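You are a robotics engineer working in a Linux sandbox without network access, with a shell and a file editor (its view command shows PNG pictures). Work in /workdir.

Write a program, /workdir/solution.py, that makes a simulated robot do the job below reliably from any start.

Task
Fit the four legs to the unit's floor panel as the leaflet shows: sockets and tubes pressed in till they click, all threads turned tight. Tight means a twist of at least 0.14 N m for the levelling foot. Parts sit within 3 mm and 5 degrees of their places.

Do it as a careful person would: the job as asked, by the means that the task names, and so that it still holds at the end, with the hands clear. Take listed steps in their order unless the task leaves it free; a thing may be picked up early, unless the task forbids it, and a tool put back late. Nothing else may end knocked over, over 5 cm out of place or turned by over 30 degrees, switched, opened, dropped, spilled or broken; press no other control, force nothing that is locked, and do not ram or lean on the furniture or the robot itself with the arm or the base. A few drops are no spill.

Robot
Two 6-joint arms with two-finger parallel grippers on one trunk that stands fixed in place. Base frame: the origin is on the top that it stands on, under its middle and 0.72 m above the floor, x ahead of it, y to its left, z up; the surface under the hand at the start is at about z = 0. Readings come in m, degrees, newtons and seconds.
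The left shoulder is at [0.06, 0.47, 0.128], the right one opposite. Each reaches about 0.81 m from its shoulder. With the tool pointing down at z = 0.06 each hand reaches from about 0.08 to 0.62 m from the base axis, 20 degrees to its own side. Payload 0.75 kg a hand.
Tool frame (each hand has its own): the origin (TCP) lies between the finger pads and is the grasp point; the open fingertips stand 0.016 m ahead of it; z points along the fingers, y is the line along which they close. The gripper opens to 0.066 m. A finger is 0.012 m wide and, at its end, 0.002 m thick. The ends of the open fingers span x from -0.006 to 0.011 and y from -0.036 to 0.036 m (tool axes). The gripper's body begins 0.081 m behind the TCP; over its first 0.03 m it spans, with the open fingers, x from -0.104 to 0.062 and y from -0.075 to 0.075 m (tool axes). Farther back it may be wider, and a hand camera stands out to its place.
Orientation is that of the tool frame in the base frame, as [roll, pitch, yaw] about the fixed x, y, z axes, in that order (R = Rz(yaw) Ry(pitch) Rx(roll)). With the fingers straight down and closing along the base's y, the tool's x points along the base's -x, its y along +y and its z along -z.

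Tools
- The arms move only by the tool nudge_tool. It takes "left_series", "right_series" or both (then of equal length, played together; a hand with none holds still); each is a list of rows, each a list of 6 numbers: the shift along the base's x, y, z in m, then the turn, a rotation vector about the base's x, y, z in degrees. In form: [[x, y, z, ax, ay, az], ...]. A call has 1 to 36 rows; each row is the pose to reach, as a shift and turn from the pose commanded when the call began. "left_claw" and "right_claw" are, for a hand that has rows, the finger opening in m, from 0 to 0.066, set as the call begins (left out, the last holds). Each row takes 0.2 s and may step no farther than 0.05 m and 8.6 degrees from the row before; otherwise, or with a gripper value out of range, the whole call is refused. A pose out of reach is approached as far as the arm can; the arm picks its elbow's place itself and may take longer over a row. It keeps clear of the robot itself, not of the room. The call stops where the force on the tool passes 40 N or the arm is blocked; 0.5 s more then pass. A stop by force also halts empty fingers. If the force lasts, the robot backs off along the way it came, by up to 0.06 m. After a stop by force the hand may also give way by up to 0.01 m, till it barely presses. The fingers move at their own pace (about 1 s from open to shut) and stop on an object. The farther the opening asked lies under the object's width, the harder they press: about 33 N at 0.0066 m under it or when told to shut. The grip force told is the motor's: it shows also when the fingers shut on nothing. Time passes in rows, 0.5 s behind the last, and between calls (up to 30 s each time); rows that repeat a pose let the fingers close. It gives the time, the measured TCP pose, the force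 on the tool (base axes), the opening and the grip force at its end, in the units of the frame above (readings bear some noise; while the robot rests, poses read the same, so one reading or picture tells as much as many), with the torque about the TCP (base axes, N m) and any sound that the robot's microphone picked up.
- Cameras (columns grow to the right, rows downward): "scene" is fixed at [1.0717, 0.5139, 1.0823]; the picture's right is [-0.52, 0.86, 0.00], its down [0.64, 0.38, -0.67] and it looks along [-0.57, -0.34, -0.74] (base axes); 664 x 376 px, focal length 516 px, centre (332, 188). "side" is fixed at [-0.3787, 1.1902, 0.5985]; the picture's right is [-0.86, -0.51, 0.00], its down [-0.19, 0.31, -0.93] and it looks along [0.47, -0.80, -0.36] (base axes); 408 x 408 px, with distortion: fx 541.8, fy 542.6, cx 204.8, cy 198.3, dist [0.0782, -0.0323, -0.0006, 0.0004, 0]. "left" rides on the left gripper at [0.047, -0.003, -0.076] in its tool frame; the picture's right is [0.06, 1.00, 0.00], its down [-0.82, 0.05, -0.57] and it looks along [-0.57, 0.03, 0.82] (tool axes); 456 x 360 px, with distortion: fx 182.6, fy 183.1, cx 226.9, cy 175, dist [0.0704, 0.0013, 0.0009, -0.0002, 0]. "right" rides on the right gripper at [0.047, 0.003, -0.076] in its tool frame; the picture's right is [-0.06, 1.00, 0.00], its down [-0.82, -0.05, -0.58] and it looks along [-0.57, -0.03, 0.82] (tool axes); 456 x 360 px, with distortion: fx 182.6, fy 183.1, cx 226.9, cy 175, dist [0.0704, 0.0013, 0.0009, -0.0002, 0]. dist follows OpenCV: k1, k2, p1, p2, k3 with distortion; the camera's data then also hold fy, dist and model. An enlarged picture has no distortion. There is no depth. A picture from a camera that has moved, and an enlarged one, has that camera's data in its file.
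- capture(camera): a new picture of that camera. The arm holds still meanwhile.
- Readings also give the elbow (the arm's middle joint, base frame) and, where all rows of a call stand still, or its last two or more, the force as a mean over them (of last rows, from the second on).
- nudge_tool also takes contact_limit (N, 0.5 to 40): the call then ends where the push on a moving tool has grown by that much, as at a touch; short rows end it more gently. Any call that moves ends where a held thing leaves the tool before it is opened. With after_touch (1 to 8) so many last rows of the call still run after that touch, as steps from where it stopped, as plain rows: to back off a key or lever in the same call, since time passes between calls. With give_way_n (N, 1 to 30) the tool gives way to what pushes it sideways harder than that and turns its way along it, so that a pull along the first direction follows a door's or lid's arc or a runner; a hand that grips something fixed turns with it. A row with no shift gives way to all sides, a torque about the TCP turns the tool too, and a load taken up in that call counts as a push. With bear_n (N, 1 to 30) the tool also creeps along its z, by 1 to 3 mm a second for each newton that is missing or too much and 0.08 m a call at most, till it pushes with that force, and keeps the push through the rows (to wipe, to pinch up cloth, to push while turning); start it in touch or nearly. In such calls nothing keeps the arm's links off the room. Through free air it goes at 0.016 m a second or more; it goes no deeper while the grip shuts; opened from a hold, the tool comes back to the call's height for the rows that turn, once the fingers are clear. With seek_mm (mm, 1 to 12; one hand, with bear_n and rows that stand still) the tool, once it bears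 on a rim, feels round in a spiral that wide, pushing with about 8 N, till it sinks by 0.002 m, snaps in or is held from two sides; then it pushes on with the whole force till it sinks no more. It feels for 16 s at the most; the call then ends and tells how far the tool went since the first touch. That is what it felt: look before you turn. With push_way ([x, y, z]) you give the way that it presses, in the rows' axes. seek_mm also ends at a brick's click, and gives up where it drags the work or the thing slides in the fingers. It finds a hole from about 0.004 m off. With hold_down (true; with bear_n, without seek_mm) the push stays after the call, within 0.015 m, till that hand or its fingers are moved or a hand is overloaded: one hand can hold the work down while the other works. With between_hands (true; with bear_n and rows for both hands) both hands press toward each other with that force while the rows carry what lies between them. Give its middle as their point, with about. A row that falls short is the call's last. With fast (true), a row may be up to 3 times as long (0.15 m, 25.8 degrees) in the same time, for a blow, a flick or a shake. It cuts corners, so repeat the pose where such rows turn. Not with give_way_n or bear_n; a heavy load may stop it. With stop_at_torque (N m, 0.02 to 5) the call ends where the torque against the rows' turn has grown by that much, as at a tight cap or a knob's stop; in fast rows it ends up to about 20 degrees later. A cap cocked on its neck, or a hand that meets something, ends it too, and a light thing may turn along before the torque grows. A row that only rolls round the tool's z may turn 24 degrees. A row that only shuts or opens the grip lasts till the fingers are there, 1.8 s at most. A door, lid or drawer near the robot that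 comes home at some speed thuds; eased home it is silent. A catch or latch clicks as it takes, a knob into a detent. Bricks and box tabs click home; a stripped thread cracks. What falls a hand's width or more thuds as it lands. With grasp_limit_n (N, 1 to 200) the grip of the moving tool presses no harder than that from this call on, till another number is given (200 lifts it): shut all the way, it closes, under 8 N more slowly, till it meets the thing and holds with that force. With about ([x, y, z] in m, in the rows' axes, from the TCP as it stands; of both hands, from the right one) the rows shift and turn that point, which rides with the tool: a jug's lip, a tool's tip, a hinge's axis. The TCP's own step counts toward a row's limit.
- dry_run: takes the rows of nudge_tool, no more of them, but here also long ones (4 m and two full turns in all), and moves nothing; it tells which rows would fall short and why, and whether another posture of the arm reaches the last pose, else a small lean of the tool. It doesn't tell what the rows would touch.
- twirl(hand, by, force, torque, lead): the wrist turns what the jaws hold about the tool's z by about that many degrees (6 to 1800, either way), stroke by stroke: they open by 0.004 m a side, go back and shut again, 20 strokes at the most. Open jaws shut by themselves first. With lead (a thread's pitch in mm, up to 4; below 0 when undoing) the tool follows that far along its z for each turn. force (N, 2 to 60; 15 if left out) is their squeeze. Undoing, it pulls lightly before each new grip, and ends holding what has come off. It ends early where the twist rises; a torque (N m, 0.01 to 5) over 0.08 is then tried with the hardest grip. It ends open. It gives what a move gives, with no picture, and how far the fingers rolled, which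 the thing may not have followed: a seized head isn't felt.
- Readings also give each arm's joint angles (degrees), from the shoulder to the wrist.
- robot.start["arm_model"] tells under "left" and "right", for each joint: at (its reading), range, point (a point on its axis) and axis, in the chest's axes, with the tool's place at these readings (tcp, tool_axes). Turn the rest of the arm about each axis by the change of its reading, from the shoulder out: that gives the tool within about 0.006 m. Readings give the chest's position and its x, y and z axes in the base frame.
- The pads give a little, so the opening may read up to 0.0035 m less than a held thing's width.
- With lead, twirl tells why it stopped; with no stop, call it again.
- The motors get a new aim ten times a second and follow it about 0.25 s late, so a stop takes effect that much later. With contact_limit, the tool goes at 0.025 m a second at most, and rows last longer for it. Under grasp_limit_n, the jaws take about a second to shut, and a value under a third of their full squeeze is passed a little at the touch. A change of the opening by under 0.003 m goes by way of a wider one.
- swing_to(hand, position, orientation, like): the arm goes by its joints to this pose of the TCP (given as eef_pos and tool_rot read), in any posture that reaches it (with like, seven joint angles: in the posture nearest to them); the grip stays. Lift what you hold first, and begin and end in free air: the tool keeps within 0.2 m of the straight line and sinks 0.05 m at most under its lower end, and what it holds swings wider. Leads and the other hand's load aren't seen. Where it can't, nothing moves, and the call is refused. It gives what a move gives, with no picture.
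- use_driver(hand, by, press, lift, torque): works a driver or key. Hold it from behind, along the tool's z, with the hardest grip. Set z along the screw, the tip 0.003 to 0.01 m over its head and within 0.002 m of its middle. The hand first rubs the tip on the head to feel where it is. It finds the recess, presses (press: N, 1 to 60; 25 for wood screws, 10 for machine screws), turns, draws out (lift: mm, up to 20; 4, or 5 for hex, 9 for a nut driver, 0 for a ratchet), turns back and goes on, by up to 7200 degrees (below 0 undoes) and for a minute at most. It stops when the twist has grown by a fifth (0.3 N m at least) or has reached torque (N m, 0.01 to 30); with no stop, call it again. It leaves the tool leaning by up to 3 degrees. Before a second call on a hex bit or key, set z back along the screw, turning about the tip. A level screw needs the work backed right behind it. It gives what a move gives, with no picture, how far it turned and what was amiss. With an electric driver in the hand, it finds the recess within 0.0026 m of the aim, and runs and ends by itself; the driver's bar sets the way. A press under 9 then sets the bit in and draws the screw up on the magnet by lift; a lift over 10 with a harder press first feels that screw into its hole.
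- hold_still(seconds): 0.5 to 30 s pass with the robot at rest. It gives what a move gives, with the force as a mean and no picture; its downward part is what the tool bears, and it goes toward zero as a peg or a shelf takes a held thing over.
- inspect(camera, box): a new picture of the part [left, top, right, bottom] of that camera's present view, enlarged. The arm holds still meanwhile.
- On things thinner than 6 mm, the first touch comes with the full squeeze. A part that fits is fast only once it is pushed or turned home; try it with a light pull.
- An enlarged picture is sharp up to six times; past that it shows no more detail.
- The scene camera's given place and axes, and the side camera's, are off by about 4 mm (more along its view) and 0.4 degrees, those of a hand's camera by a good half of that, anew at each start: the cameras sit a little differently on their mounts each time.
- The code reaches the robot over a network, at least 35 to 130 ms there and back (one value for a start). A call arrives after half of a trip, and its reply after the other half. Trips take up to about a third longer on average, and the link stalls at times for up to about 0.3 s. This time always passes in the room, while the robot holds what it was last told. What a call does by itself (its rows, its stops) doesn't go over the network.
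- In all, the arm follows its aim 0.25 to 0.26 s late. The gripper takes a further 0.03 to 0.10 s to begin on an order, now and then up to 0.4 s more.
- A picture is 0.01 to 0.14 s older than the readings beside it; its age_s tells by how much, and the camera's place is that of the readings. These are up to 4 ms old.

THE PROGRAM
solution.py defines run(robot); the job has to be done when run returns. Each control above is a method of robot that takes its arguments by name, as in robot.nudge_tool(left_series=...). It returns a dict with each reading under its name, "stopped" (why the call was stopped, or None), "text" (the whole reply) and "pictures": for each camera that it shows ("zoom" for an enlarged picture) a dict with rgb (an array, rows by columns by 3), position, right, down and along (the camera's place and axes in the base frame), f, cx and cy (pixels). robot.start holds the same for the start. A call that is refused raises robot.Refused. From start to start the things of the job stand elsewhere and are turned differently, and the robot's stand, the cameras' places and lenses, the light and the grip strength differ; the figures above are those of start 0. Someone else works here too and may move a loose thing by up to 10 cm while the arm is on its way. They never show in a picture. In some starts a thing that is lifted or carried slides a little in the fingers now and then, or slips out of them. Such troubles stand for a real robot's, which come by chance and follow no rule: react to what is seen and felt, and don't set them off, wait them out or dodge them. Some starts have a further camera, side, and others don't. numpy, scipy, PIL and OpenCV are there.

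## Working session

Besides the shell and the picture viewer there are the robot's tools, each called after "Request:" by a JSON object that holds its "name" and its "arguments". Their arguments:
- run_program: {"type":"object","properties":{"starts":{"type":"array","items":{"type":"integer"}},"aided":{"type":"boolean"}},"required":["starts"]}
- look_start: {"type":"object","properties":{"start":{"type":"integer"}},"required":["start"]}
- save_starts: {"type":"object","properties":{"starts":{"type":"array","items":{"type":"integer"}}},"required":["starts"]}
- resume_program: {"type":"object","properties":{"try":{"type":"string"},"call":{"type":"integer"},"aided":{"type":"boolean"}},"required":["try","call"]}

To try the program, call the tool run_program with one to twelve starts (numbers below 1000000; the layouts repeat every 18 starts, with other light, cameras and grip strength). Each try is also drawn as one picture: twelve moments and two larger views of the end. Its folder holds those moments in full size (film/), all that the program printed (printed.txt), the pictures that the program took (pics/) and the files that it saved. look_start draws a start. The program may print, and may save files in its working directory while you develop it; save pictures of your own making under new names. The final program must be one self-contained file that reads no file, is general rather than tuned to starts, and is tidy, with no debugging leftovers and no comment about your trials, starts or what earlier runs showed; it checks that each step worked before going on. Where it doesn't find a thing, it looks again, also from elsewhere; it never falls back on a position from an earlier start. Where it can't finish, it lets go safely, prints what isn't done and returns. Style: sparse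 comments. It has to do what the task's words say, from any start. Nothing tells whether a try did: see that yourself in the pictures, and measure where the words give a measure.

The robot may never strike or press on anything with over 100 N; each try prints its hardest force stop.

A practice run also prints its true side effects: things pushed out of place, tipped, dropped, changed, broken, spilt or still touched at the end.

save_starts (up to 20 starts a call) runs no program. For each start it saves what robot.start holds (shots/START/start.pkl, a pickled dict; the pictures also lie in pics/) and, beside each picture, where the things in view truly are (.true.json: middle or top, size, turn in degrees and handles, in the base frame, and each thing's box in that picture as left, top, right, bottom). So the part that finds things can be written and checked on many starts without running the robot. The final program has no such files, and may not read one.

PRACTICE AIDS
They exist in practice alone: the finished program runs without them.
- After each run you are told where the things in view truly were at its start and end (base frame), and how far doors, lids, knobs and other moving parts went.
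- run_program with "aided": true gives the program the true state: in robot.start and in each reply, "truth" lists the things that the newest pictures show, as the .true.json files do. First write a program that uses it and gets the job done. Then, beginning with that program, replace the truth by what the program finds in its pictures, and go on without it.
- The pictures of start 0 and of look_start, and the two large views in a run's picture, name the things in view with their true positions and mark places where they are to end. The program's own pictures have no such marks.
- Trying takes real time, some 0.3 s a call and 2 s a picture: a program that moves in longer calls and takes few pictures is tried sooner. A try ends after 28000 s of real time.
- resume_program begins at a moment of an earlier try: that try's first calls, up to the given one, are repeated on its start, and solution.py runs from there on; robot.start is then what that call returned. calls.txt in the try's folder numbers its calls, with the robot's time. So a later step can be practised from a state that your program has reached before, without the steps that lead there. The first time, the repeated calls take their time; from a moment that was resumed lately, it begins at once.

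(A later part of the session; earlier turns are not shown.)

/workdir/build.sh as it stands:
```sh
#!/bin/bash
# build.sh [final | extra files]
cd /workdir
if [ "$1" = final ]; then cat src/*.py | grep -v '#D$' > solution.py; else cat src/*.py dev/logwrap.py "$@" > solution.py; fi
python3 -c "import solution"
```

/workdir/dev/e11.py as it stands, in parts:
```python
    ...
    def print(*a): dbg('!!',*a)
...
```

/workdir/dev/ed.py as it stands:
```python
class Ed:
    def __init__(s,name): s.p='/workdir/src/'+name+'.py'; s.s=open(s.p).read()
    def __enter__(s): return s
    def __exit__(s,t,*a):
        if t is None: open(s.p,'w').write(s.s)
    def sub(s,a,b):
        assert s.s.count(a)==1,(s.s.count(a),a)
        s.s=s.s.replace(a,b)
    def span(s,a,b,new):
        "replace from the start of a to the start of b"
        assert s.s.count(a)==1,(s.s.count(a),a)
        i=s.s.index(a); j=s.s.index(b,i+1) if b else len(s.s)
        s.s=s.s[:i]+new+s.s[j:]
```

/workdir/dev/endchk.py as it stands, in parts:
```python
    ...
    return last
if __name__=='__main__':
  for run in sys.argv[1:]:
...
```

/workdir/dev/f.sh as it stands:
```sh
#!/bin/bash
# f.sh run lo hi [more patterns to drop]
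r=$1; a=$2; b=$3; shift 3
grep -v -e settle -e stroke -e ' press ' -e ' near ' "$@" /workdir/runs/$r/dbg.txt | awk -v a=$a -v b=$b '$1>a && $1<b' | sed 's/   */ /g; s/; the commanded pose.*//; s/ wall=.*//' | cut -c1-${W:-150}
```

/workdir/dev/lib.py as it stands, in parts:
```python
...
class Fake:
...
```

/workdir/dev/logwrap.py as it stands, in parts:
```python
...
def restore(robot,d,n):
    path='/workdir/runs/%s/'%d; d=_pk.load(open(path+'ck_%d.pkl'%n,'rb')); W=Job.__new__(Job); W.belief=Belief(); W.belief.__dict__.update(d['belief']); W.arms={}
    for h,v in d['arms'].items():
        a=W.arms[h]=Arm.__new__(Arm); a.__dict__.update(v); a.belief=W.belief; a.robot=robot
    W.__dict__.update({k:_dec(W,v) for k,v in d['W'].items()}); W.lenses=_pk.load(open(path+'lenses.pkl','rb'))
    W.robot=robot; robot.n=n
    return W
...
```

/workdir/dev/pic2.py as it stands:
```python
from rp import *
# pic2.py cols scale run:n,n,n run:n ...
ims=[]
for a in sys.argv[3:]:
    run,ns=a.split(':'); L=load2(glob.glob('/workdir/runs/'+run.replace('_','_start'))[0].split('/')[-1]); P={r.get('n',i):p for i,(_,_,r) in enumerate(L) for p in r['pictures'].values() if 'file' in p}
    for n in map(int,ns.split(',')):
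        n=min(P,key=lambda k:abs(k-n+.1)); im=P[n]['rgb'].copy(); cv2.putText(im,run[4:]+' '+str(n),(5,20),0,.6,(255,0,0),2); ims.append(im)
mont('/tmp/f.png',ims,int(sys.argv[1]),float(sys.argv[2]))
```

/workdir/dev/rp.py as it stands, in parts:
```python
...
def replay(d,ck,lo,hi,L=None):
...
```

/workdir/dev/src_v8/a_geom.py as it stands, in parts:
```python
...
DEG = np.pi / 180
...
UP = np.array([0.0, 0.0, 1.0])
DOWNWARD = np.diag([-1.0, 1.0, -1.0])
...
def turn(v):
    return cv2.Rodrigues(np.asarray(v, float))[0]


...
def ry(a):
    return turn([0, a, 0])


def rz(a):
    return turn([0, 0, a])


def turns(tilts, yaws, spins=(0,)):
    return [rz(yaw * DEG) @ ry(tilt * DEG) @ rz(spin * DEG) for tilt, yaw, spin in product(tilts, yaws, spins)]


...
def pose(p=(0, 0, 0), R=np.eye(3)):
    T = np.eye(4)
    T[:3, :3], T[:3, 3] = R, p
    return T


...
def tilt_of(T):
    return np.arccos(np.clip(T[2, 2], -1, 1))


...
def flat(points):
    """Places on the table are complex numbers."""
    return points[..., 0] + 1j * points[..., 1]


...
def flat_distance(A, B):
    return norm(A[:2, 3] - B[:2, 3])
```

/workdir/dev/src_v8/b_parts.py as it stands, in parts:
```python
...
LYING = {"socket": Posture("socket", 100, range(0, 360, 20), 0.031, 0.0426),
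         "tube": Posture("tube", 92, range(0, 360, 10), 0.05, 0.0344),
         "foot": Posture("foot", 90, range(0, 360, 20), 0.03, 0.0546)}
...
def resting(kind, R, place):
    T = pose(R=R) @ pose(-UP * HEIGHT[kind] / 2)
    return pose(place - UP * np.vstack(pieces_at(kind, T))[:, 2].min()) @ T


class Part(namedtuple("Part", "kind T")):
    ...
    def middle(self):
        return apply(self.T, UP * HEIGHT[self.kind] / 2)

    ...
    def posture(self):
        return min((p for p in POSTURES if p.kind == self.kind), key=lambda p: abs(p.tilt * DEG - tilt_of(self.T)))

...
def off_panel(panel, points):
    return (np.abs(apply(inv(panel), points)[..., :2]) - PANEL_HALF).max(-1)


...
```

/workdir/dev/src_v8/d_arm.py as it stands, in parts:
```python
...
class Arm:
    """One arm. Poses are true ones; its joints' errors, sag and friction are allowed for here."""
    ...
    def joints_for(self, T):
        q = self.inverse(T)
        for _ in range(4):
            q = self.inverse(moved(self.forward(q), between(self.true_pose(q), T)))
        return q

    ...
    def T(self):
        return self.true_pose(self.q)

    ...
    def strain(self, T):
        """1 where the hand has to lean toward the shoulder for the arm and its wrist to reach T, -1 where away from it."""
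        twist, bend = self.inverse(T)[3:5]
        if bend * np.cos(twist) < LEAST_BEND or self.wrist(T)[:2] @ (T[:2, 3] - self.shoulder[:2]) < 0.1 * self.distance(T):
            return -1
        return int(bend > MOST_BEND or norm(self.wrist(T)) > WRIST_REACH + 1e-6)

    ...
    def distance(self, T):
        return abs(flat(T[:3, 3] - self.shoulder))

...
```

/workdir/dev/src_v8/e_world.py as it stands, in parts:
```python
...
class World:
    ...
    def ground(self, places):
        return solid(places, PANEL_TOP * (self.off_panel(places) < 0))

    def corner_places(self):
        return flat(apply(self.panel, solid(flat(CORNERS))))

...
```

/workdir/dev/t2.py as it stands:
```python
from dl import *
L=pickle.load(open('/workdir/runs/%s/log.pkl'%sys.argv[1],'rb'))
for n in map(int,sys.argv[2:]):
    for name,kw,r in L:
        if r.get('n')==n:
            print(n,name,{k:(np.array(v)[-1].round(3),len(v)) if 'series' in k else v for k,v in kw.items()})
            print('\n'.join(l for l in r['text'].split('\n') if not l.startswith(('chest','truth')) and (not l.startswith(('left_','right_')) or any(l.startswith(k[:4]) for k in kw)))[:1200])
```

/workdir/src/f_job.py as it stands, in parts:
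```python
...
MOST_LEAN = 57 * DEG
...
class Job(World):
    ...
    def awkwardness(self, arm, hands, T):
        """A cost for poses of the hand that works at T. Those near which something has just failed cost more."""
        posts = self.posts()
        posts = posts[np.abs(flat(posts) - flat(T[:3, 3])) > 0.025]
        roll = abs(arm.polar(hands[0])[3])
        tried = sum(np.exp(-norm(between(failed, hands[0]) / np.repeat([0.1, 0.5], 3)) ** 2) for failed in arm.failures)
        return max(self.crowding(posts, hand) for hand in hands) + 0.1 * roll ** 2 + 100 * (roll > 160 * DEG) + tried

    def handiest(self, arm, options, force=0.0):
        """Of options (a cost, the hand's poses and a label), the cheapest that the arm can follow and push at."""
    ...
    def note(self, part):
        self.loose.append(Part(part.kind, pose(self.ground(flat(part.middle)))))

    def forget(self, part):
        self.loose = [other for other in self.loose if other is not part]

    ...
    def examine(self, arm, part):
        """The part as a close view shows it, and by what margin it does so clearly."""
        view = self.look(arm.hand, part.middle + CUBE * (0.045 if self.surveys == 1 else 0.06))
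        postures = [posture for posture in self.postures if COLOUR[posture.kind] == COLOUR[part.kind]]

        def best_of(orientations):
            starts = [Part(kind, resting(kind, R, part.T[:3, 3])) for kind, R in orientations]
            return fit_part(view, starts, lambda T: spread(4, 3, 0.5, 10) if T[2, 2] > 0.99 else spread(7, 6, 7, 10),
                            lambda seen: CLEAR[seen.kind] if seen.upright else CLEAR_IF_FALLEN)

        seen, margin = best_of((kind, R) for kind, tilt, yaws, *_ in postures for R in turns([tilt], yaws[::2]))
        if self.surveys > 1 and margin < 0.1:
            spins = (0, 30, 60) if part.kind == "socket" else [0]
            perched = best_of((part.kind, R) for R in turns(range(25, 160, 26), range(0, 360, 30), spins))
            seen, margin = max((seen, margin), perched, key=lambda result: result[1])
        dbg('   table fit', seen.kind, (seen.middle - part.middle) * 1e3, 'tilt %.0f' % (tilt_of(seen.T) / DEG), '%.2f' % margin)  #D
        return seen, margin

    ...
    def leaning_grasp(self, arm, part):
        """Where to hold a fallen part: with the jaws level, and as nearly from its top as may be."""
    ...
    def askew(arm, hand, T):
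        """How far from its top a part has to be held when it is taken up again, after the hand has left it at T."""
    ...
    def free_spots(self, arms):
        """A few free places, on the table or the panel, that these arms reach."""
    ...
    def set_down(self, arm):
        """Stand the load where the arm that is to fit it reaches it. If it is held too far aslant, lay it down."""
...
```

```bash
cd /workdir/dev; python3 - <<'E'
from ed import Ed
with Ed('f_job') as e:
    e.span('''    def leaning_grasp(self''','''    def free_spots(self''','''    def leaning_grasps(self, arm, part, off_level):
        """Options for holding a fallen part: with the jaws level, and as nearly from its top as may be."""
        square = part.kind == "socket" and part.posture.tilt == 180
        hands = part.T @ pose(UP * part.posture.grip) @ ALL_ROUND[::9 if square else 1]
        for hand in hands[(-hands[:, 2, 2] > np.cos(MOST_LEAN)) & (np.abs(hands[:, 2, 1]) < off_level)]:
            if not arm.strain(hand):
                cost = (np.pi - tilt_of(inv(part.T) @ hand)) / (10 * DEG) + (hand[2, 1] / 0.1) ** 2
                yield cost + self.awkwardness(arm, [hand], hand), [hand], None

    def upright_cost(self, arm, part):
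        """A cost for leaving a part tilted, which is the higher the worse it can be taken up again."""
        if tilt_of(part.T) < MOST_LEAN:
            return tilt_of(part.T) / (10 * DEG)
        return 5 + min((cost for cost, *_ in self.leaning_grasps(arm, part, 0.09)), default=20)

''')
    e.sub('''CUBE = np''','''ALL_ROUND = np.array([pose(R=R @ DOWNWARD) @ pose([-0.002, 0, -0.005]) for R in turns(range(-180, 180, 9), range(0, 360, 10))])
CUBE = np''')
    e.sub("None, self.leaning_grasp(arm, part)","None, self.handiest(arm, self.leaning_grasps(arm, part, 0.5))[0]")
    e.sub('''            cost += self.askew(arm, down, goal) / (10 * DEG) + self.awkwardness(arm, [near, over, down], goal)
            options.append((cost, [near, over, down], goal))
''','''            cost += self.awkwardness(arm, [near, over, down], goal)
            if cost < np.inf:
                options.append((cost + self.upright_cost(arm, Part(arm.load, goal)), [near, over, down], goal))
''')
E
cat > t10.py <<'E'
from rp import *
import time
# offline righting simulation: parts at random poses, dry runs assumed fine
Arm.can_follow=lambda s,*a:True
def sim(W,arm,part,verbose=False):
    global dbg
    for k in range(6):
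        t=time.time()
        try: g=W.handiest(arm,W.leaning_grasps(arm,part,.5))[0]
        except Setback: return 'nograsp%d'%k
        arm.q=arm.joints_for(g); arm.load,arm.held=part.kind,inv(arm.T)@part.T; W.fitter=None; W.active=arm
        W.travel=lambda *a:None; W.sight_held=lambda *a:True; W.look=lambda *a:None; W.line_up=W.lower=W.let_go=lambda *a:None
        got=[]; W.note=got.append
        try: W.set_down(arm)
        except Setback: return 'noplace%d'%k
        part=got[0]
        if verbose: print('  ->',part.middle.round(2),'tilt %.0f'%(tilt_of(part.T)/DEG),'%.0f s'%(time.time()-t))
        if tilt_of(part.T)<.5: return k+1
        if tilt_of(part.T)>110*DEG:
            z=part.T[:3,2]; ax=np.cross(UP,z); ax/=norm(ax); part=Part(part.kind,resting(part.kind,turn(ax*(LYING[part.kind].tilt*DEG-tilt_of(part.T)))@part.T[:3,:3],W.ground(flat(part.middle))))
    return 'loop'
if __name__=='__main__':
  np.set_printoptions(precision=2,suppress=True)
  for d,c,n in (('026_start14612',461,467),('026_start16201',153,159),('026_start16201',133,139),('026_start16221',134,140)):
    W,V,L=replay(d,c,n,n); view=V[0]; arm=W.arms[view.name]; W.look=lambda *a:view
    part=min(W.loose,key=lambda p:flat_distance(p.T,arm.T)); seen,m=W.examine(arm,part); W.forget(part)
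    print(d,sim(W,arm,seen,True))
E
python3 t10.py
```

```text
   table fit socket [0.76 0.35 4.73] tilt 101 0.22
   option cost 6.42 of 6.42 0.0 polar [ 15.74   0.45   0.03 -60.8  -32.91 -18.56]
   option cost 10.17 of 10.17 0 polar [ 20.68   0.46   0.03  69.32  34.62 -13.07]
  -> [ 0.49 -0.3   0.02] tilt 100 2 s
   option cost 4.92 of 4.92 0.0 polar [ 20.5    0.46   0.03  69.5   51.52 -19.26]
   option cost 0.25 of 0.25 0 polar [ 22.08   0.47   0.03 -52.08  35.5   27.66]
  -> [ 0.49 -0.29  0.02] tilt 0 2 s
026_start14612 2
   table fit socket [-0.43  2.61  4.59] tilt 101 0.22
   option cost 11.78 of 11.78 0.0 polar [ 82.97   0.35   0.03   7.25   1.95 -15.87]
   option cost 10.28 of 10.28 0 polar [ 84.38   0.34   0.03 110.62  15.91   5.99]
  -> [ 0.1  -0.13  0.02] tilt 100 1 s
   option cost 4.83 of 4.83 0.0 polar [ 84.78   0.34   0.03 -69.78 -51.61 -19.01]
   option cost 0.72 of 0.72 0 polar [ 83.38   0.34   0.03 111.62 -41.83 -16.58]
  -> [ 0.1  -0.13  0.02] tilt 0 1 s
026_start16201 2
   table fit socket [-1.73 -3.15  5.15] tilt 165 0.15
   option cost 13.30 of 13.30 0.0 polar [74.74  0.39  0.03  3.37 -0.61 39.34]
   option cost 10.41 of 10.41 0 polar [ 81.48   0.34   0.03 113.52  23.84  10.38]
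  -> [ 0.1  -0.13  0.02] tilt 100 1 s
   option cost 4.83 of 4.83 0.0 polar [ 84.78   0.34   0.03 -69.78 -51.61 -19.01]
   option cost 0.72 of 0.72 0 polar [ 83.38   0.34   0.03 111.62 -41.83 -16.58]
  -> [ 0.1  -0.13  0.02] tilt 0 1 s
026_start16201 2
   table fit socket [ 1.04 -2.25 -0.4 ] tilt 179 0.20
   option cost 12.85 of 12.85 0.0 polar [ 64.2    0.25   0.03  67.37  50.54 -19.77]
   option cost 9.80 of 9.80 0 polar [ 80.91   0.35   0.03 -65.91  23.74  10.61]
  -> [ 0.1  -0.13  0.02] tilt 100 4 s
   option cost 4.65 of 4.65 0.0 polar [ 84.76   0.34   0.03 -69.76 -51.6  -19.03]
   option cost 0.24 of 0.24 0 polar [ 69.77   0.47   0.05  50.23 -34.59  28.78]
  -> [ 0.22 -0.04  0.04] tilt 0 3 s
026_start16221 2
```

```bash
cd /workdir/dev; python3 - <<'E'
from ed import Ed
with Ed('f_job') as e:
    e.sub('''        self.note(Part(kind, goal))
''','''        self.note(Part(kind, goal))
        if tilt_of(goal) > MOST_LEAN:
            arm.failures.append(arm.T)
''')
E
cat > t11.py <<'E'
from t10 import *
import lib,collections
lib.dbg=lambda *a:None
rng=np.random.default_rng(int(sys.argv[1])); C=collections.Counter()
for run in sorted(glob.glob('/workdir/runs/025_start*'))[int(sys.argv[1])::2]:
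    d=run.split('/')[-1]; c=min(int(f.split('_')[-1][:-4]) for f in glob.glob(run+'/ck_*'))
    for k in range(14):
        W=restore(Fake(None),d,c); kind,tilt=[('socket',100),('socket',100),('socket',180),('tube',92),('foot',71),('foot',180),('socket',100)][k%7]
        src=rng.choice([i for i,p in enumerate(W.loose) if p.kind==kind]); p=W.loose.pop(src)
        arm=min(W.arms.values(),key=lambda a:a.distance(p.T)); seatp=W.corner_places()[np.argmin(np.abs(W.corner_places()-flat(arm.shoulder)))]
        posts=W.posts()
        while True:
            at=flat(p.middle)+rng.uniform(0,1)*(seatp-flat(p.middle))+.04*(rng.normal()+1j*rng.normal())
            if (np.abs(flat(posts)-at)-posts[:,2]).min()>.03 and abs(W.off_panel(at))>.025: break
        part=Part(kind,resting(kind,rz(rng.uniform(0,6.3))@ry(tilt*DEG),W.ground(at)))
        res=sim(W,arm,part); C[res]+=1
        if isinstance(res,str) or res>2: print(d,kind,tilt,np.round(at,2),res,flush=True)
print(C)
E
export OMP_NUM_THREADS=1 OPENBLAS_NUM_THREADS=1; (timeout 560 python3 t11.py 0 > /tmp/a.txt 2>&1 &  timeout 560 python3 t11.py 1 > /tmp/b.txt 2>&1; wait); cat /tmp/a.txt /tmp/b.txt
```

```text
025_start20206 socket 180 (0.51+0.25j) nograsp0
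Counter({2: 42, 1: 41, 'nograsp0': 1})
```

```bash
cd /workdir/dev; sed -i 's/        while True:/        for _ in range(3000):/' t11.py; export OMP_NUM_THREADS=1 OPENBLAS_NUM_THREADS=1; time timeout 570 python3 -u t11.py 1
```

```text
Counter({2: 46, 1: 38})
real	7m39.486s
user	7m21.172s
sys	0m0.321s
```

```bash
cd /workdir/dev; W=130 ./f.sh 026_start14535 270 500 -e survey; python3 t2.py 026_start14535 282 300 338 430 480 | cut -c1-420; python3 pic2.py 3 1 026_14535:278,280,427
```

```text
273 CK socket [ 0.08 -0.01] left 1 left t=526
276 option cost 2.57 of 2.57 32 polar [-78.01 0.32 0.04 -9.02 1.57 9.88]
280 table fit socket [-2.35 0.5 4.19] tilt 101 0.22
340 !! Setback: the left arm can't reach the place
347 CK socket [ 0.08 -0.01] left 1 left t=589
349 option cost 3.11 of 3.11 32 polar [-77.99 0.32 0.04 6.18 -1.08 9.94]
353 table fit socket [-2.04 -3.98 4.46] tilt 101 0.20
413 !! Setback: the left arm can't reach the place
420 CK socket [ 0.08 -0.01] right 2 right t=616
423 option cost 2.67 of 2.67 32 polar [76.8 0.49 0.04 27.11 -4.56 8.9 ]
427 table fit socket [1.97 0.32 4.55] tilt 101 0.19
487 !! Setback: the right arm can't reach the place
494 CK socket [ 0.08 -0.01] left 1 left t=649
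282 dry_run {'left_series': (array([ -0.006,   0.019,  -0.096, -30.963, -27.943, -67.786]), 24)}
left hand would fall short: row 20, 21, 22, 23, 24 (row 20: the arm would meet the robot's body; short by 0.016 m and 0.0 degrees; no clear posture reaches the last pose from here)
300 dry_run {'left_series': (array([ -0.006,   0.017,  -0.094,  -2.358, -17.459, -69.747]), 22)}
left hand would fall short: row 17, 18, 19, 20, 21, 22 (row 17: the arm would meet the robot's body; short by 0.01 m and 0.0 degrees; no clear posture reaches the last pose from here)
338 dry_run {'left_series': (array([  -0.008,    0.021,   -0.095,  -25.206,  -22.86 , -251.213]), 25)}
left hand would fall short: row 21, 22, 23, 24, 25 (row 21: joint 6 at its end (1 is at the shoulder); short by 0.021 m and 12.0 degrees; no clear posture reaches the last pose from here)
430 dry_run {'right_series': (array([ 0.002,  0.005, -0.092, -4.348,  7.078, 96.833]), 26)}
right hand would fall short: row 22, 23, 24, 25, 26 (row 22: the arm would meet the robot's body; short by 0.012 m and 0.0 degrees; no clear posture reaches the last pose from here)
480 dry_run {'right_series': (array([  0.005,  -0.001,  -0.093, -13.31 ,  -8.753, -82.876]), 22)}
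right hand would fall short: row 18, 19, 20, 21, 22 (row 18: the arm would meet the robot's body; short by 0.008 m and 0.0 degrees; no clear posture reaches the last pose from here)
```

View /tmp/f.png

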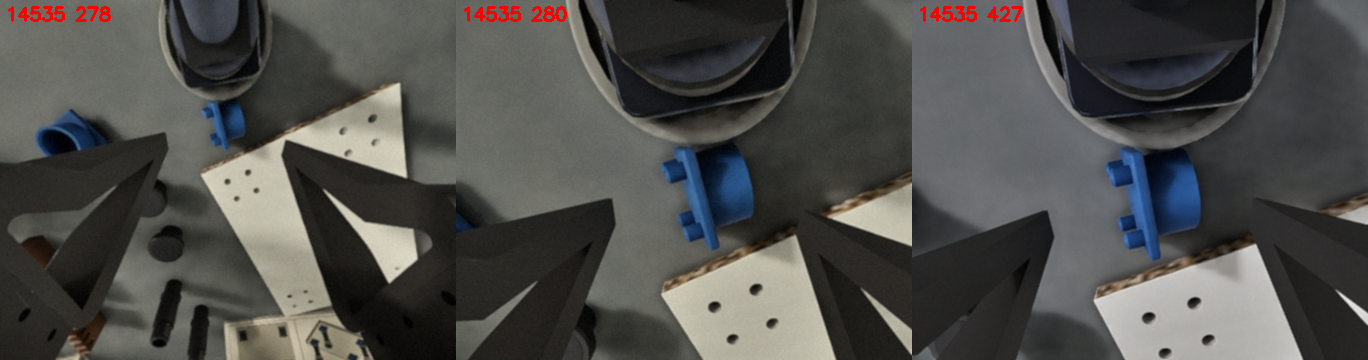

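```bash
cd /workdir; cp -r src dev/src_v9; ./build.sh; python3 -c "print([(s,s%18) for s in [21018, 21037, 21056, 21075, 21094, 21113, 21114, 21133, 21155, 21178, 21197, 21246]])"
```

```text
[(21018, 12), (21037, 13), (21056, 14), (21075, 15), (21094, 16), (21113, 17), (21114, 0), (21133, 1), (21155, 5), (21178, 10), (21197, 11), (21246, 6)]
```

Request:
{"name": "run_program", "arguments": {"starts": [21018,21037,21056,21075,21094,21113,21114,21133,21155,21178,21197,21246]}}

```text
start 21018: the program ran to its end; ended at 1105 s after 607 calls; force stops 0; side effects: none; picture: runs/027_start21018/film.png
truly, at the start (base frame, m): unit floor panel middle [0.351, 0.02, 0.009], turned -88.0 degrees; leg socket middle [0.11, 0.3, 0.02], turned 73.0 degrees; leg tube middle [0.587, 0.406, 0.045], turned -175.0 degrees; levelling foot middle [0.446, 0.33, 0.018], turned 37.0 degrees; leg socket middle [0.059, -0.134, 0.02], turned 131.0 degrees; leg tube middle [0.567, -0.291, 0.045], turned -121.0 degrees; levelling foot middle [0.128, 0.166, 0.018], turned -149.0 degrees; leg socket middle [0.28, 0.441, 0.02], turned 99.0 degrees; leg tube middle [0.37, 0.476, 0.045], turned -129.0 degrees; levelling foot middle [0.342, 0.312, 0.018], turned -8.0 degrees; leg socket middle [0.211, -0.328, 0.02], turned -112.0 degrees; leg tube middle [0.34, -0.308, 0.045], turned -110.0 degrees; levelling foot middle [0.294, -0.226, 0.018], turned -56.0 degrees; leaflet middle [0.591, 0.057, 0.092], turned -90.0 degrees
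truly, at the end (base frame, m): unit floor panel middle [0.352, 0.02, 0.009], turned -88.0 degrees; leg socket middle [0.426, 0.163, 0.028], turned 2.0 degrees; leg tube middle [0.266, 0.156, 0.069], turned 38.0 degrees; levelling foot middle [0.426, 0.163, 0.112], turned 71.0 degrees; leg socket middle [0.438, -0.116, 0.028], turned -88.0 degrees; leg tube middle [0.278, -0.123, 0.069], turned -72.0 degrees; levelling foot middle [0.266, 0.156, 0.112], turned -132.0 degrees; leg socket middle [0.266, 0.156, 0.028], turned 92.0 degrees; leg tube middle [0.426, 0.163, 0.069], turned 158.0 degrees; levelling foot middle [0.438, -0.116, 0.112], turned -149.0 degrees; leg socket middle [0.278, -0.123, 0.028], turned -88.0 degrees; leg tube middle [0.438, -0.116, 0.069], turned -108.0 degrees; levelling foot middle [0.278, -0.123, 0.112], turned -19.0 degrees; cross divider middle [0.315, -0.51, 0.027], turned 0.0 degrees; spoon rest middle [0.235, -0.438, 0.025], turned 0.0 degrees; spoon rest middle [0.327, -0.438, 0.025], turned 0.0 degrees

start 21037: the program ran to its end; ended at 999 s after 589 calls; force stops 0; side effects: none; picture: runs/027_start21037/film.png
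truly, at the start (base frame, m): unit floor panel middle [0.337, 0.02, 0.009], turned 92.0 degrees; leg socket middle [0.293, 0.349, 0.02], turned -164.0 degrees; leg tube middle [0.163, 0.313, 0.045], turned 84.0 degrees; levelling foot middle [0.444, 0.467, 0.018], turned 138.0 degrees; leg socket middle [0.178, -0.228, 0.02], turned 158.0 degrees; leg tube middle [0.147, 0.044, 0.045], turned 99.0 degrees; levelling foot middle [0.253, -0.373, 0.018], turned -85.0 degrees; leg socket middle [0.073, 0.097, 0.02], turned 90.0 degrees; leg tube middle [0.366, 0.278, 0.045], turned -61.0 degrees; levelling foot middle [0.074, 0.325, 0.018], turned 116.0 degrees; leg socket middle [0.359, -0.228, 0.02], turned 107.0 degrees; leg tube middle [0.542, -0.298, 0.045], turned -101.0 degrees; levelling foot middle [0.415, -0.324, 0.018], turned -102.0 degrees; leaflet middle [0.595, 0.075, 0.092], turned -94.0 degrees; spoon rest middle [0.327, -0.438, 0.025], turned 0.0 degrees; spoon rest middle [0.419, -0.438, 0.025], turned 0.0 degrees
truly, at the end (base frame, m): unit floor panel middle [0.336, 0.02, 0.009], turned 92.0 degrees; leg socket middle [0.252, 0.158, 0.028], turned -178.0 degrees; leg tube middle [0.412, 0.162, 0.069], turned 48.0 degrees; levelling foot middle [0.252, 0.158, 0.112], turned 46.0 degrees; leg socket middle [0.261, -0.122, 0.028], turned -178.0 degrees; leg tube middle [0.42, -0.117, 0.069], turned 28.0 degrees; levelling foot middle [0.42, -0.117, 0.112], turned 172.0 degrees; leg socket middle [0.412, 0.162, 0.028], turned -88.0 degrees; leg tube middle [0.252, 0.158, 0.069], turned -44.0 degrees; levelling foot middle [0.412, 0.162, 0.112], turned 128.0 degrees; leg socket middle [0.42, -0.117, 0.028], turned -178.0 degrees; leg tube middle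 [0.261, -0.122, 0.069], turned -69.0 degrees; levelling foot middle [0.261, -0.122, 0.112], turned -88.0 degrees; cross divider middle [0.315, -0.51, 0.027], turned 0.0 degrees; spoon rest middle [0.235, -0.438, 0.025], turned 0.0 degrees; spoon rest middle [0.327, -0.438, 0.025], turned 0.0 degrees

start 21056: the program ran to its end; ended at 1029 s after 608 calls; force stops 0; side effects: none; picture: runs/027_start21056/film.png
truly, at the start (base frame, m): unit floor panel middle [0.353, -0.029, 0.009], turned -86.0 degrees; leg socket middle [0.16, 0.266, 0.02], turned -139.0 degrees; leg tube middle [0.472, 0.23, 0.045], turned 48.0 degrees; levelling foot middle [0.353, 0.287, 0.018], turned -59.0 degrees; leg socket middle [0.391, -0.317, 0.02], turned 157.0 degrees; leg tube middle [0.21, -0.283, 0.045], turned 74.0 degrees; levelling foot middle [0.534, -0.339, 0.018], turned -28.0 degrees; leg socket middle [0.124, 0.353, 0.02], turned 144.0 degrees; leg tube middle [0.27, 0.222, 0.045], turned 132.0 degrees; levelling foot middle [0.391, 0.413, 0.018], turned -107.0 degrees; leg socket middle [0.441, -0.406, 0.02], turned -73.0 degrees; leg tube middle [0.222, -0.436, 0.045], turned -114.0 degrees; levelling foot middle [0.107, -0.293, 0.018], turned -157.0 degrees; spoon rest middle [0.419, -0.488, 0.025], turned 0.0 degrees; spoon rest middle [0.327, -0.488, 0.025], turned 0.0 degrees; cross divider middle [0.315, -0.56, 0.027], turned 0.0 degrees
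truly, at the end (base frame, m): unit floor panel middle [0.352, -0.03, 0.009], turned -86.0 degrees; leg socket middle [0.421, 0.116, 0.028], turned -176.0 degrees; leg tube middle [0.262, 0.104, 0.069], turned -37.0 degrees; levelling foot middle [0.421, 0.116, 0.112], turned -87.0 degrees; leg socket middle [0.442, -0.163, 0.028], turned -86.0 degrees; leg tube middle [0.442, -0.163, 0.069], turned 34.0 degrees; levelling foot middle [0.283, -0.175, 0.112], turned 6.0 degrees; leg socket middle [0.262, 0.104, 0.028], turned 94.0 degrees; leg tube middle [0.421, 0.116, 0.069], turned 138.0 degrees; levelling foot middle [0.262, 0.104, 0.112], turned -162.0 degrees; leg socket middle [0.283, -0.175, 0.028], turned -86.0 degrees; leg tube middle [0.283, -0.175, 0.069], turned -93.0 degrees; levelling foot middle [0.442, -0.163, 0.112], turned 134.0 degrees; spoon rest middle [0.327, -0.488, 0.025], turned 0.0 degrees; spoon rest middle [0.235, -0.488, 0.025], turned 0.0 degrees; cross divider middle [0.315, -0.56, 0.027], turned 0.0 degrees
79 Setback: the socket has turned in the fingers

start 21075: the program ran to its end; ended at 990 s after 566 calls; force stops 0; side effects: none; picture: runs/027_start21075/film.png
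truly, at the start (base frame, m): unit floor panel middle [0.315, 0.04, 0.009], turned -90.0 degrees; leg socket middle [0.496, 0.411, 0.02], turned -150.0 degrees; leg tube middle [0.377, 0.311, 0.045], turned -129.0 degrees; levelling foot middle [0.051, 0.27, 0.018], turned -53.0 degrees; leg socket middle [0.204, -0.195, 0.02], turned -56.0 degrees; leg tube middle [0.524, -0.285, 0.045], turned 18.0 degrees; levelling foot middle [0.048, -0.099, 0.018], turned 46.0 degrees; leg socket middle [0.294, 0.399, 0.02], turned 144.0 degrees; leg tube middle [0.473, 0.088, 0.045], turned -179.0 degrees; levelling foot middle [0.277, 0.302, 0.018], turned -126.0 degrees; leg socket middle [0.212, -0.35, 0.02], turned -88.0 degrees; leg tube middle [0.41, -0.286, 0.045], turned 172.0 degrees; levelling foot middle [0.603, -0.335, 0.018], turned 107.0 degrees; leaflet middle [0.597, 0.021, 0.092], turned -91.0 degrees; spoon rest middle [0.327, -0.438, 0.025], turned 0.0 degrees; spoon rest middle [0.419, -0.438, 0.025], turned 0.0 degrees
truly, at the end (base frame, m): unit floor panel middle [0.315, 0.04, 0.009], turned -90.0 degrees; leg socket middle [0.235, 0.18, 0.028], turned 180.0 degrees; leg tube middle [0.395, 0.18, 0.069], turned 138.0 degrees; levelling foot middle [0.395, 0.18, 0.112], turned 6.0 degrees; leg socket middle [0.394, -0.1, 0.028], turned 0.0 degrees; leg tube middle [0.234, -0.1, 0.069], turned 34.0 degrees; levelling foot middle [0.394, -0.1, 0.112], turned -15.0 degrees; leg socket middle [0.395, 0.18, 0.028], turned 90.0 degrees; leg tube middle [0.235, 0.18, 0.069], turned -88.0 degrees; levelling foot middle [0.235, 0.18, 0.112], turned -156.0 degrees; leg socket middle [0.234, -0.1, 0.028], turned -90.0 degrees; leg tube middle [0.394,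 -0.1, 0.069], turned -141.0 degrees; levelling foot middle [0.234, -0.1, 0.112], turned 165.0 degrees; cross divider middle [0.315, -0.51, 0.027], turned 0.0 degrees; spoon rest middle [0.235, -0.438, 0.025], turned 0.0 degrees; spoon rest middle [0.327, -0.438, 0.025], turned 0.0 degrees

start 21094: the program ran to its end; ended at 1020 s after 571 calls; force stops 0; side effects: none; picture: runs/027_start21094/film.png
truly, at the start (base frame, m): unit floor panel middle [0.33, 0.039, 0.009], turned -93.0 degrees; leg socket middle [0.417, 0.358, 0.02], turned -37.0 degrees; leg tube middle [0.518, 0.397, 0.045], turned 21.0 degrees; levelling foot middle [0.354, 0.474, 0.018], turned 5.0 degrees; leg socket middle [0.44, -0.218, 0.02], turned -36.0 degrees; leg tube middle [0.551, -0.269, 0.045], turned 109.0 degrees; levelling foot middle [0.176, -0.271, 0.018], turned -147.0 degrees; leg socket middle [0.14, 0.244, 0.02], turned 123.0 degrees; leg tube middle [0.38, 0.274, 0.045], turned -157.0 degrees; levelling foot middle [0.247, 0.349, 0.018], turned 36.0 degrees; leg socket middle [0.345, -0.287, 0.02], turned -142.0 degrees; leg tube middle [0.436, -0.343, 0.045], turned -53.0 degrees; levelling foot middle [0.206, -0.371, 0.018], turned 81.0 degrees; leaflet middle [0.595, 0.009, 0.092], turned -92.0 degrees; spoon rest middle [0.327, -0.438, 0.025], turned 0.0 degrees; spoon rest middle [0.419, -0.438, 0.025], turned 0.0 degrees
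truly, at the end (base frame, m): unit floor panel middle [0.331, 0.039, 0.009], turned -94.0 degrees; leg socket middle [0.26, 0.184, 0.028], turned -94.0 degrees; leg tube middle [0.419, 0.174, 0.069], turned -88.0 degrees; levelling foot middle [0.419, 0.174, 0.112], turned -12.0 degrees; leg socket middle [0.402, -0.106, 0.028], turned -4.0 degrees; leg tube middle [0.402, -0.106, 0.069], turned -32.0 degrees; levelling foot middle [0.242, -0.096, 0.112], turned -148.0 degrees; leg socket middle [0.419, 0.174, 0.028], turned 86.0 degrees; leg tube middle [0.26, 0.184, 0.069], turned -176.0 degrees; levelling foot middle [0.26, 0.184, 0.112], turned 3.0 degrees; leg socket middle [0.242, -0.096, 0.028], turned -94.0 degrees; leg tube middle [0.242, -0.096, 0.069], turned -72.0 degrees; levelling foot middle [0.402, -0.106, 0.112], turned 49.0 degrees; cross divider middle [0.315, -0.51, 0.027], turned 0.0 degrees; spoon rest middle [0.235, -0.438, 0.025], turned 0.0 degrees; spoon rest middle [0.327, -0.438, 0.025], turned 0.0 degrees

start 21113: the program ran to its end; ended at 1004 s after 574 calls; force stops 0; side effects: none; picture: runs/027_start21113/film.png
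truly, at the start (base frame, m): unit floor panel middle [0.315, -0.01, 0.009], turned -90.0 degrees; leg socket middle [0.387, 0.296, 0.02], turned -161.0 degrees; leg tube middle [0.496, 0.375, 0.045], turned -131.0 degrees; levelling foot middle [0.17, 0.256, 0.018], turned -18.0 degrees; leg socket middle [0.313, -0.364, 0.02], turned -73.0 degrees; leg tube middle [0.457, -0.284, 0.045], turned -69.0 degrees; levelling foot middle [0.216, -0.374, 0.018], turned -76.0 degrees; leg socket middle [0.395, 0.403, 0.02], turned 108.0 degrees; leg tube middle [0.265, 0.417, 0.045], turned 60.0 degrees; levelling foot middle [0.285, 0.267, 0.018], turned 47.0 degrees; leg socket middle [0.17, -0.281, 0.02], turned 94.0 degrees; leg tube middle [0.42, -0.387, 0.045], turned -111.0 degrees; levelling foot middle [0.291, -0.274, 0.018], turned 40.0 degrees; leaflet middle [0.616, -0.062, 0.092], turned -91.0 degrees; spoon rest middle [0.327, -0.488, 0.025], turned 0.0 degrees; spoon rest middle [0.419, -0.488, 0.025], turned 0.0 degrees
truly, at the end (base frame, m): unit floor panel middle [0.315, -0.01, 0.009], turned -90.0 degrees; leg socket middle [0.395, 0.13, 0.028], turned 90.0 degrees; leg tube middle [0.235, 0.13, 0.069], turned 139.0 degrees; levelling foot middle [0.235, 0.13, 0.112], turned -32.0 degrees; leg socket middle [0.394, -0.15, 0.028], turned 0.0 degrees; leg tube middle [0.394, -0.15, 0.069], turned -68.0 degrees; levelling foot middle [0.234, -0.15, 0.112], turned -31.0 degrees; leg socket middle [0.235, 0.13, 0.028], turned 90.0 degrees; leg tube middle [0.395, 0.13, 0.069], turned 13.0 degrees; levelling foot middle [0.395, 0.13, 0.112], turned 32.0 degrees; leg socket middle [0.234, -0.15, 0.028], turned 90.0 degrees; leg tube middle [0.234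, -0.15, 0.069], turned -126.0 degrees; levelling foot middle [0.394, -0.15, 0.112], turned 25.0 degrees; spoon rest middle [0.235, -0.488, 0.025], turned 0.0 degrees; spoon rest middle [0.327, -0.488, 0.025], turned 0.0 degrees; cross divider middle [0.315, -0.56, 0.027], turned 0.0 degrees

start 21114: the program ran to its end; ended at 1054 s after 594 calls; force stops 0; side effects: none; picture: runs/027_start21114/film.png
truly, at the start (base frame, m): unit floor panel middle [0.252, 0.018, 0.009], turned 1.0 degrees; leg socket middle [0.203, 0.257, 0.02], turned -99.0 degrees; leg tube middle [0.466, 0.303, 0.045], turned 153.0 degrees; levelling foot middle [0.507, 0.379, 0.018], turned -89.0 degrees; leg socket middle [0.438, -0.362, 0.02], turned 176.0 degrees; leg tube middle [0.501, -0.279, 0.045], turned -42.0 degrees; levelling foot middle [0.359, -0.299, 0.018], turned 87.0 degrees; leg socket middle [0.23, 0.401, 0.02], turned 13.0 degrees; leg tube middle [0.321, 0.47, 0.045], turned 108.0 degrees; levelling foot middle [0.101, 0.209, 0.018], turned 120.0 degrees; leg socket middle [0.119, -0.211, 0.02], turned -134.0 degrees; leg tube middle [0.314, -0.196, 0.045], turned -166.0 degrees; levelling foot middle [0.241, -0.354, 0.018], turned -89.0 degrees; spoon rest middle [0.327, -0.438, 0.025], turned 0.0 degrees; leaflet middle [0.608, 0.06, 0.092], turned -91.0 degrees; spoon rest middle [0.419, -0.438, 0.025], turned 0.0 degrees
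truly, at the end (base frame, m): unit floor panel middle [0.25, 0.017, 0.009], turned 1.0 degrees; leg socket middle [0.389, 0.098, 0.028], turned -89.0 degrees; leg tube middle [0.389, 0.098, 0.069], turned 82.0 degrees; levelling foot middle [0.109, 0.095, 0.112], turned 165.0 degrees; leg socket middle [0.39, -0.062, 0.028], turned -179.0 degrees; leg tube middle [0.39, -0.062, 0.069], turned 37.0 degrees; levelling foot middle [0.39, -0.063, 0.113], turned 180.0 degrees; leg socket middle [0.109, 0.095, 0.028], turned 1.0 degrees; leg tube middle [0.109, 0.095, 0.069], turned 47.0 degrees; levelling foot middle [0.389, 0.098, 0.112], turned -136.0 degrees; leg socket middle [0.111, -0.065, 0.028], turned -179.0 degrees; leg tube middle [0.111, -0.065, 0.069], turned -148.0 degrees; levelling foot middle [0.111, -0.065, 0.112], turned -73.0 degrees; cross divider middle [0.315, -0.51, 0.027], turned 0.0 degrees; spoon rest middle [0.327, -0.438, 0.025], turned 0.0 degrees; spoon rest middle [0.235, -0.438, 0.025], turned 0.0 degrees

start 21133: the program ran to its end; ended at 1027 s after 598 calls; force stops 0; side effects: none; picture: runs/027_start21133/film.png
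truly, at the start (base frame, m): unit floor panel middle [0.353, 0.048, 0.009], turned -93.0 degrees; leg socket middle [0.049, 0.281, 0.02], turned 16.0 degrees; leg tube middle [0.363, 0.46, 0.045], turned 91.0 degrees; levelling foot middle [0.426, 0.298, 0.018], turned 110.0 degrees; leg socket middle [0.346, -0.324, 0.02], turned -109.0 degrees; leg tube middle [0.403, -0.245, 0.045], turned 160.0 degrees; levelling foot middle [0.293, -0.198, 0.018], turned 133.0 degrees; leg socket middle [0.182, 0.408, 0.02], turned 11.0 degrees; leg tube middle [0.219, 0.313, 0.045], turned -36.0 degrees; levelling foot middle [0.298, 0.342, 0.018], turned 167.0 degrees; leg socket middle [0.082, -0.275, 0.02], turned -109.0 degrees; leg tube middle [0.5, -0.378, 0.045], turned -49.0 degrees; levelling foot middle [0.172, -0.05, 0.018], turned -177.0 degrees; spoon rest middle [0.419, -0.438, 0.025], turned 0.0 degrees; spoon rest middle [0.327, -0.438, 0.025], turned 0.0 degrees; cross divider middle [0.315, -0.51, 0.027], turned 0.0 degrees
truly, at the end (base frame, m): unit floor panel middle [0.353, 0.047, 0.009], turned -93.0 degrees; leg socket middle [0.281, 0.192, 0.028], turned 87.0 degrees; leg tube middle [0.441, 0.182, 0.069], turned 60.0 degrees; levelling foot middle [0.281, 0.192, 0.112], turned 72.0 degrees; leg socket middle [0.424, -0.097, 0.028], turned -93.0 degrees; leg tube middle [0.264, -0.088, 0.069], turned -170.0 degrees; levelling foot middle [0.424, -0.097, 0.112], turned -138.0 degrees; leg socket middle [0.441, 0.182, 0.028], turned 177.0 degrees; leg tube middle [0.281, 0.192, 0.069], turned -41.0 degrees; levelling foot middle [0.441, 0.182, 0.112], turned 177.0 degrees; leg socket middle [0.264, -0.088, 0.028], turned -93.0 degrees; leg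 tube middle [0.424, -0.097, 0.069], turned 41.0 degrees; levelling foot middle [0.264, -0.088, 0.112], turned 91.0 degrees; cross divider middle [0.315, -0.51, 0.027], turned 0.0 degrees; spoon rest middle [0.235, -0.438, 0.025], turned 0.0 degrees; spoon rest middle [0.327, -0.438, 0.025], turned 0.0 degrees
79 Setback: the socket has turned in the fingers

start 21155: the program ran to its end; ended at 1059 s after 599 calls; force stops 0; side effects: none; picture: runs/027_start21155/film.png
truly, at the start (base frame, m): unit floor panel middle [0.293, 0.021, 0.009], turned -1.0 degrees; leg socket middle [0.207, 0.218, 0.02], turned -9.0 degrees; leg tube middle [0.412, 0.484, 0.045], turned 38.0 degrees; levelling foot middle [0.299, 0.351, 0.018], turned -128.0 degrees; leg socket middle [0.348, -0.343, 0.02], turned -68.0 degrees; leg tube middle [0.172, -0.324, 0.045], turned 1.0 degrees; levelling foot middle [0.462, -0.203, 0.018], turned -35.0 degrees; leg socket middle [0.547, 0.343, 0.02], turned -91.0 degrees; leg tube middle [0.294, 0.473, 0.045], turned 31.0 degrees; levelling foot middle [0.388, 0.306, 0.018], turned -92.0 degrees; leg socket middle [0.454, -0.338, 0.02], turned 114.0 degrees; leg tube middle [0.305, -0.153, 0.045], turned -125.0 degrees; levelling foot middle [0.262, -0.291, 0.018], turned 23.0 degrees; leaflet middle [0.608, 0.032, 0.092], turned -91.0 degrees; spoon rest middle [0.327, -0.438, 0.025], turned 0.0 degrees; spoon rest middle [0.419, -0.438, 0.025], turned 0.0 degrees
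truly, at the end (base frame, m): unit floor panel middle [0.274, 0.015, 0.009], turned -8.0 degrees; leg socket middle [0.146, 0.113, 0.028], turned -8.0 degrees; leg tube middle [0.146, 0.113, 0.069], turned -73.0 degrees; levelling foot middle [0.423, 0.076, 0.113], turned -76.0 degrees; leg socket middle [0.125, -0.046, 0.028], turned -98.0 degrees; leg tube middle [0.125, -0.046, 0.069], turned 24.0 degrees; levelling foot middle [0.403, -0.083, 0.112], turned -39.0 degrees; leg socket middle [0.424, 0.076, 0.028], turned 82.0 degrees; leg tube middle [0.424, 0.076, 0.069], turned -127.0 degrees; levelling foot middle [0.146, 0.113, 0.112], turned -157.0 degrees; leg socket middle [0.403, -0.083, 0.028], turned 172.0 degrees; leg tube middle [0.403, -0.083, 0.069], turned -86.0 degrees; levelling foot middle [0.125, -0.046, 0.112], turned 31.0 degrees; cross divider middle [0.315, -0.51, 0.027], turned 0.0 degrees; spoon rest middle [0.235, -0.438, 0.025], turned 0.0 degrees; spoon rest middle [0.327, -0.438, 0.025], turned 0.0 degrees

start 21178: the program ran to its end; ended at 1037 s after 586 calls; force stops 0; side effects: none; picture: runs/027_start21178/film.png
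truly, at the start (base frame, m): unit floor panel middle [0.346, 0.021, 0.009], turned -89.0 degrees; leg socket middle [0.555, 0.35, 0.02], turned -66.0 degrees; leg tube middle [0.316, 0.257, 0.045], turned -88.0 degrees; levelling foot middle [0.118, 0.343, 0.018], turned 156.0 degrees; leg socket middle [0.499, -0.267, 0.02], turned -31.0 degrees; leg tube middle [0.371, -0.312, 0.045], turned -167.0 degrees; levelling foot middle [0.252, -0.285, 0.018], turned -65.0 degrees; leg socket middle [0.285, 0.465, 0.02], turned -72.0 degrees; leg tube middle [0.132, 0.245, 0.045], turned -16.0 degrees; levelling foot middle [0.113, 0.164, 0.018], turned 51.0 degrees; leg socket middle [0.099, 0.015, 0.02], turned -55.0 degrees; leg tube middle [0.498, -0.399, 0.045], turned -22.0 degrees; levelling foot middle [0.248, -0.373, 0.018], turned -92.0 degrees; leaflet middle [0.596, 0.057, 0.092], turned -95.0 degrees; spoon rest middle [0.327, -0.438, 0.025], turned 0.0 degrees; spoon rest middle [0.235, -0.438, 0.025], turned 0.0 degrees
truly, at the end (base frame, m): unit floor panel middle [0.345, 0.021, 0.009], turned -89.0 degrees; leg socket middle [0.421, 0.163, 0.028], turned 91.0 degrees; leg tube middle [0.261, 0.159, 0.069], turned -104.0 degrees; levelling foot middle [0.261, 0.159, 0.112], turned 157.0 degrees; leg socket middle [0.268, -0.121, 0.028], turned 91.0 degrees; leg tube middle [0.428, -0.117, 0.069], turned -167.0 degrees; levelling foot middle [0.428, -0.117, 0.112], turned -88.0 degrees; leg socket middle [0.261, 0.159, 0.028], turned -179.0 degrees; leg tube middle [0.421, 0.163, 0.069], turned -56.0 degrees; levelling foot middle [0.421, 0.163, 0.112], turned 86.0 degrees; leg socket middle [0.428, -0.117, 0.028], turned 91.0 degrees; leg tube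 middle [0.268, -0.121, 0.069], turned 11.0 degrees; levelling foot middle [0.268, -0.121, 0.112], turned -140.0 degrees; cross divider middle [0.315, -0.51, 0.027], turned 0.0 degrees; spoon rest middle [0.235, -0.438, 0.025], turned 0.0 degrees; spoon rest middle [0.327, -0.438, 0.025], turned 0.0 degrees

start 21197: the program ran to its end; ended at 1245 s after 667 calls; force stops 0; side effects: none; picture: runs/027_start21197/film.png
truly, at the start (base frame, m): unit floor panel middle [0.333, 0.001, 0.009], turned -85.0 degrees; leg socket middle [0.266, 0.277, 0.02], turned 94.0 degrees; leg tube middle [0.147, 0.183, 0.045], turned -47.0 degrees; levelling foot middle [0.516, 0.272, 0.018], turned 116.0 degrees; leg socket middle [0.549, -0.409, 0.02], turned -123.0 degrees; leg tube middle [0.423, -0.229, 0.045], turned -173.0 degrees; levelling foot middle [0.302, -0.345, 0.018], turned -101.0 degrees; leg socket middle [0.184, 0.365, 0.02], turned -49.0 degrees; leg tube middle [0.408, 0.332, 0.045], turned -64.0 degrees; levelling foot middle [0.28, 0.376, 0.018], turned -69.0 degrees; leg socket middle [0.073, -0.325, 0.02], turned -175.0 degrees; leg tube middle [0.485, -0.314, 0.045], turned -167.0 degrees; levelling foot middle [0.35, -0.252, 0.018], turned -77.0 degrees; leaflet middle [0.599, -0.01, 0.092], turned -90.0 degrees; spoon rest middle [0.327, -0.488, 0.025], turned 0.0 degrees; spoon rest middle [0.235, -0.488, 0.025], turned 0.0 degrees
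truly, at the end (base frame, m): unit floor panel middle [0.332, 0.001, 0.009], turned -85.0 degrees; leg socket middle [0.4, 0.148, 0.028], turned 95.0 degrees; leg tube middle [0.4, 0.148, 0.069], turned -54.0 degrees; levelling foot middle [0.4, 0.148, 0.112], turned -61.0 degrees; leg socket middle [0.423, -0.131, 0.028], turned 5.0 degrees; leg tube middle [0.423, -0.131, 0.069], turned -124.0 degrees; levelling foot middle [0.264, -0.145, 0.112], turned -48.0 degrees; leg socket middle [0.24, 0.134, 0.028], turned -85.0 degrees; leg tube middle [0.24, 0.134, 0.069], turned -46.0 degrees; levelling foot middle [0.24, 0.134, 0.112], turned -94.0 degrees; leg socket middle [0.264, -0.145, 0.028], turned -175.0 degrees; leg tube middle [0.264, -0.145, 0.069], turned -119.0 degrees; levelling foot middle [0.423, -0.131, 0.112], turned -131.0 degrees; spoon rest middle [0.235, -0.488, 0.025], turned 0.0 degrees; spoon rest middle [0.327, -0.488, 0.025], turned 0.0 degrees; cross divider middle [0.315, -0.56, 0.027], turned 0.0 degrees
72 Setback: the right arm was stopped: stopped in row 19 (right hand): the held thing left the tool; the commanded pose is now the measured one

start 21246: the program ran to its end; ended at 1039 s after 583 calls; force stops 0; side effects: none; picture: runs/027_start21246/film.png
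truly, at the start (base frame, m): unit floor panel middle [0.249, 0.06, 0.009], turned 1.0 degrees; leg socket middle [0.458, 0.322, 0.02], turned -124.0 degrees; leg tube middle [0.28, 0.377, 0.045], turned 51.0 degrees; levelling foot middle [0.197, 0.29, 0.018], turned -52.0 degrees; leg socket middle [0.218, -0.161, 0.02], turned 81.0 degrees; leg tube middle [0.293, -0.217, 0.045], turned 99.0 degrees; levelling foot middle [0.136, -0.332, 0.018], turned 78.0 degrees; leg socket middle [0.192, 0.388, 0.02], turned 85.0 degrees; leg tube middle [0.351, 0.32, 0.045], turned -166.0 degrees; levelling foot middle [0.541, 0.432, 0.018], turned 174.0 degrees; leg socket middle [0.417, -0.359, 0.02], turned 85.0 degrees; leg tube middle [0.341, -0.15, 0.045], turned -107.0 degrees; levelling foot middle [0.448, -0.273, 0.018], turned -144.0 degrees; leaflet middle [0.557, 0.013, 0.092], turned -94.0 degrees; spoon rest middle [0.327, -0.438, 0.025], turned 0.0 degrees; spoon rest middle [0.419, -0.438, 0.025], turned 0.0 degrees
truly, at the end (base frame, m): unit floor panel middle [0.244, 0.037, 0.009], turned -6.0 degrees; leg socket middle [0.392, 0.102, 0.028], turned 84.0 degrees; leg tube middle [0.392, 0.102, 0.069], turned 34.0 degrees; levelling foot middle [0.392, 0.102, 0.112], turned -28.0 degrees; leg socket middle [0.097, -0.028, 0.028], turned -6.0 degrees; leg tube middle [0.097, -0.028, 0.069], turned 63.0 degrees; levelling foot middle [0.375, -0.057, 0.112], turned 115.0 degrees; leg socket middle [0.113, 0.131, 0.028], turned 84.0 degrees; leg tube middle [0.113, 0.131, 0.069], turned 157.0 degrees; levelling foot middle [0.113, 0.131, 0.112], turned 62.0 degrees; leg socket middle [0.375, -0.057, 0.028], turned 174.0 degrees; leg tube middle [0.375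, -0.057, 0.069], turned -67.0 degrees; levelling foot middle [0.097, -0.028, 0.112], turned -162.0 degrees; cross divider middle [0.315, -0.51, 0.027], turned 0.0 degrees; spoon rest middle [0.235, -0.438, 0.025], turned 0.0 degrees; spoon rest middle [0.327, -0.438, 0.025], turned 0.0 degrees
```

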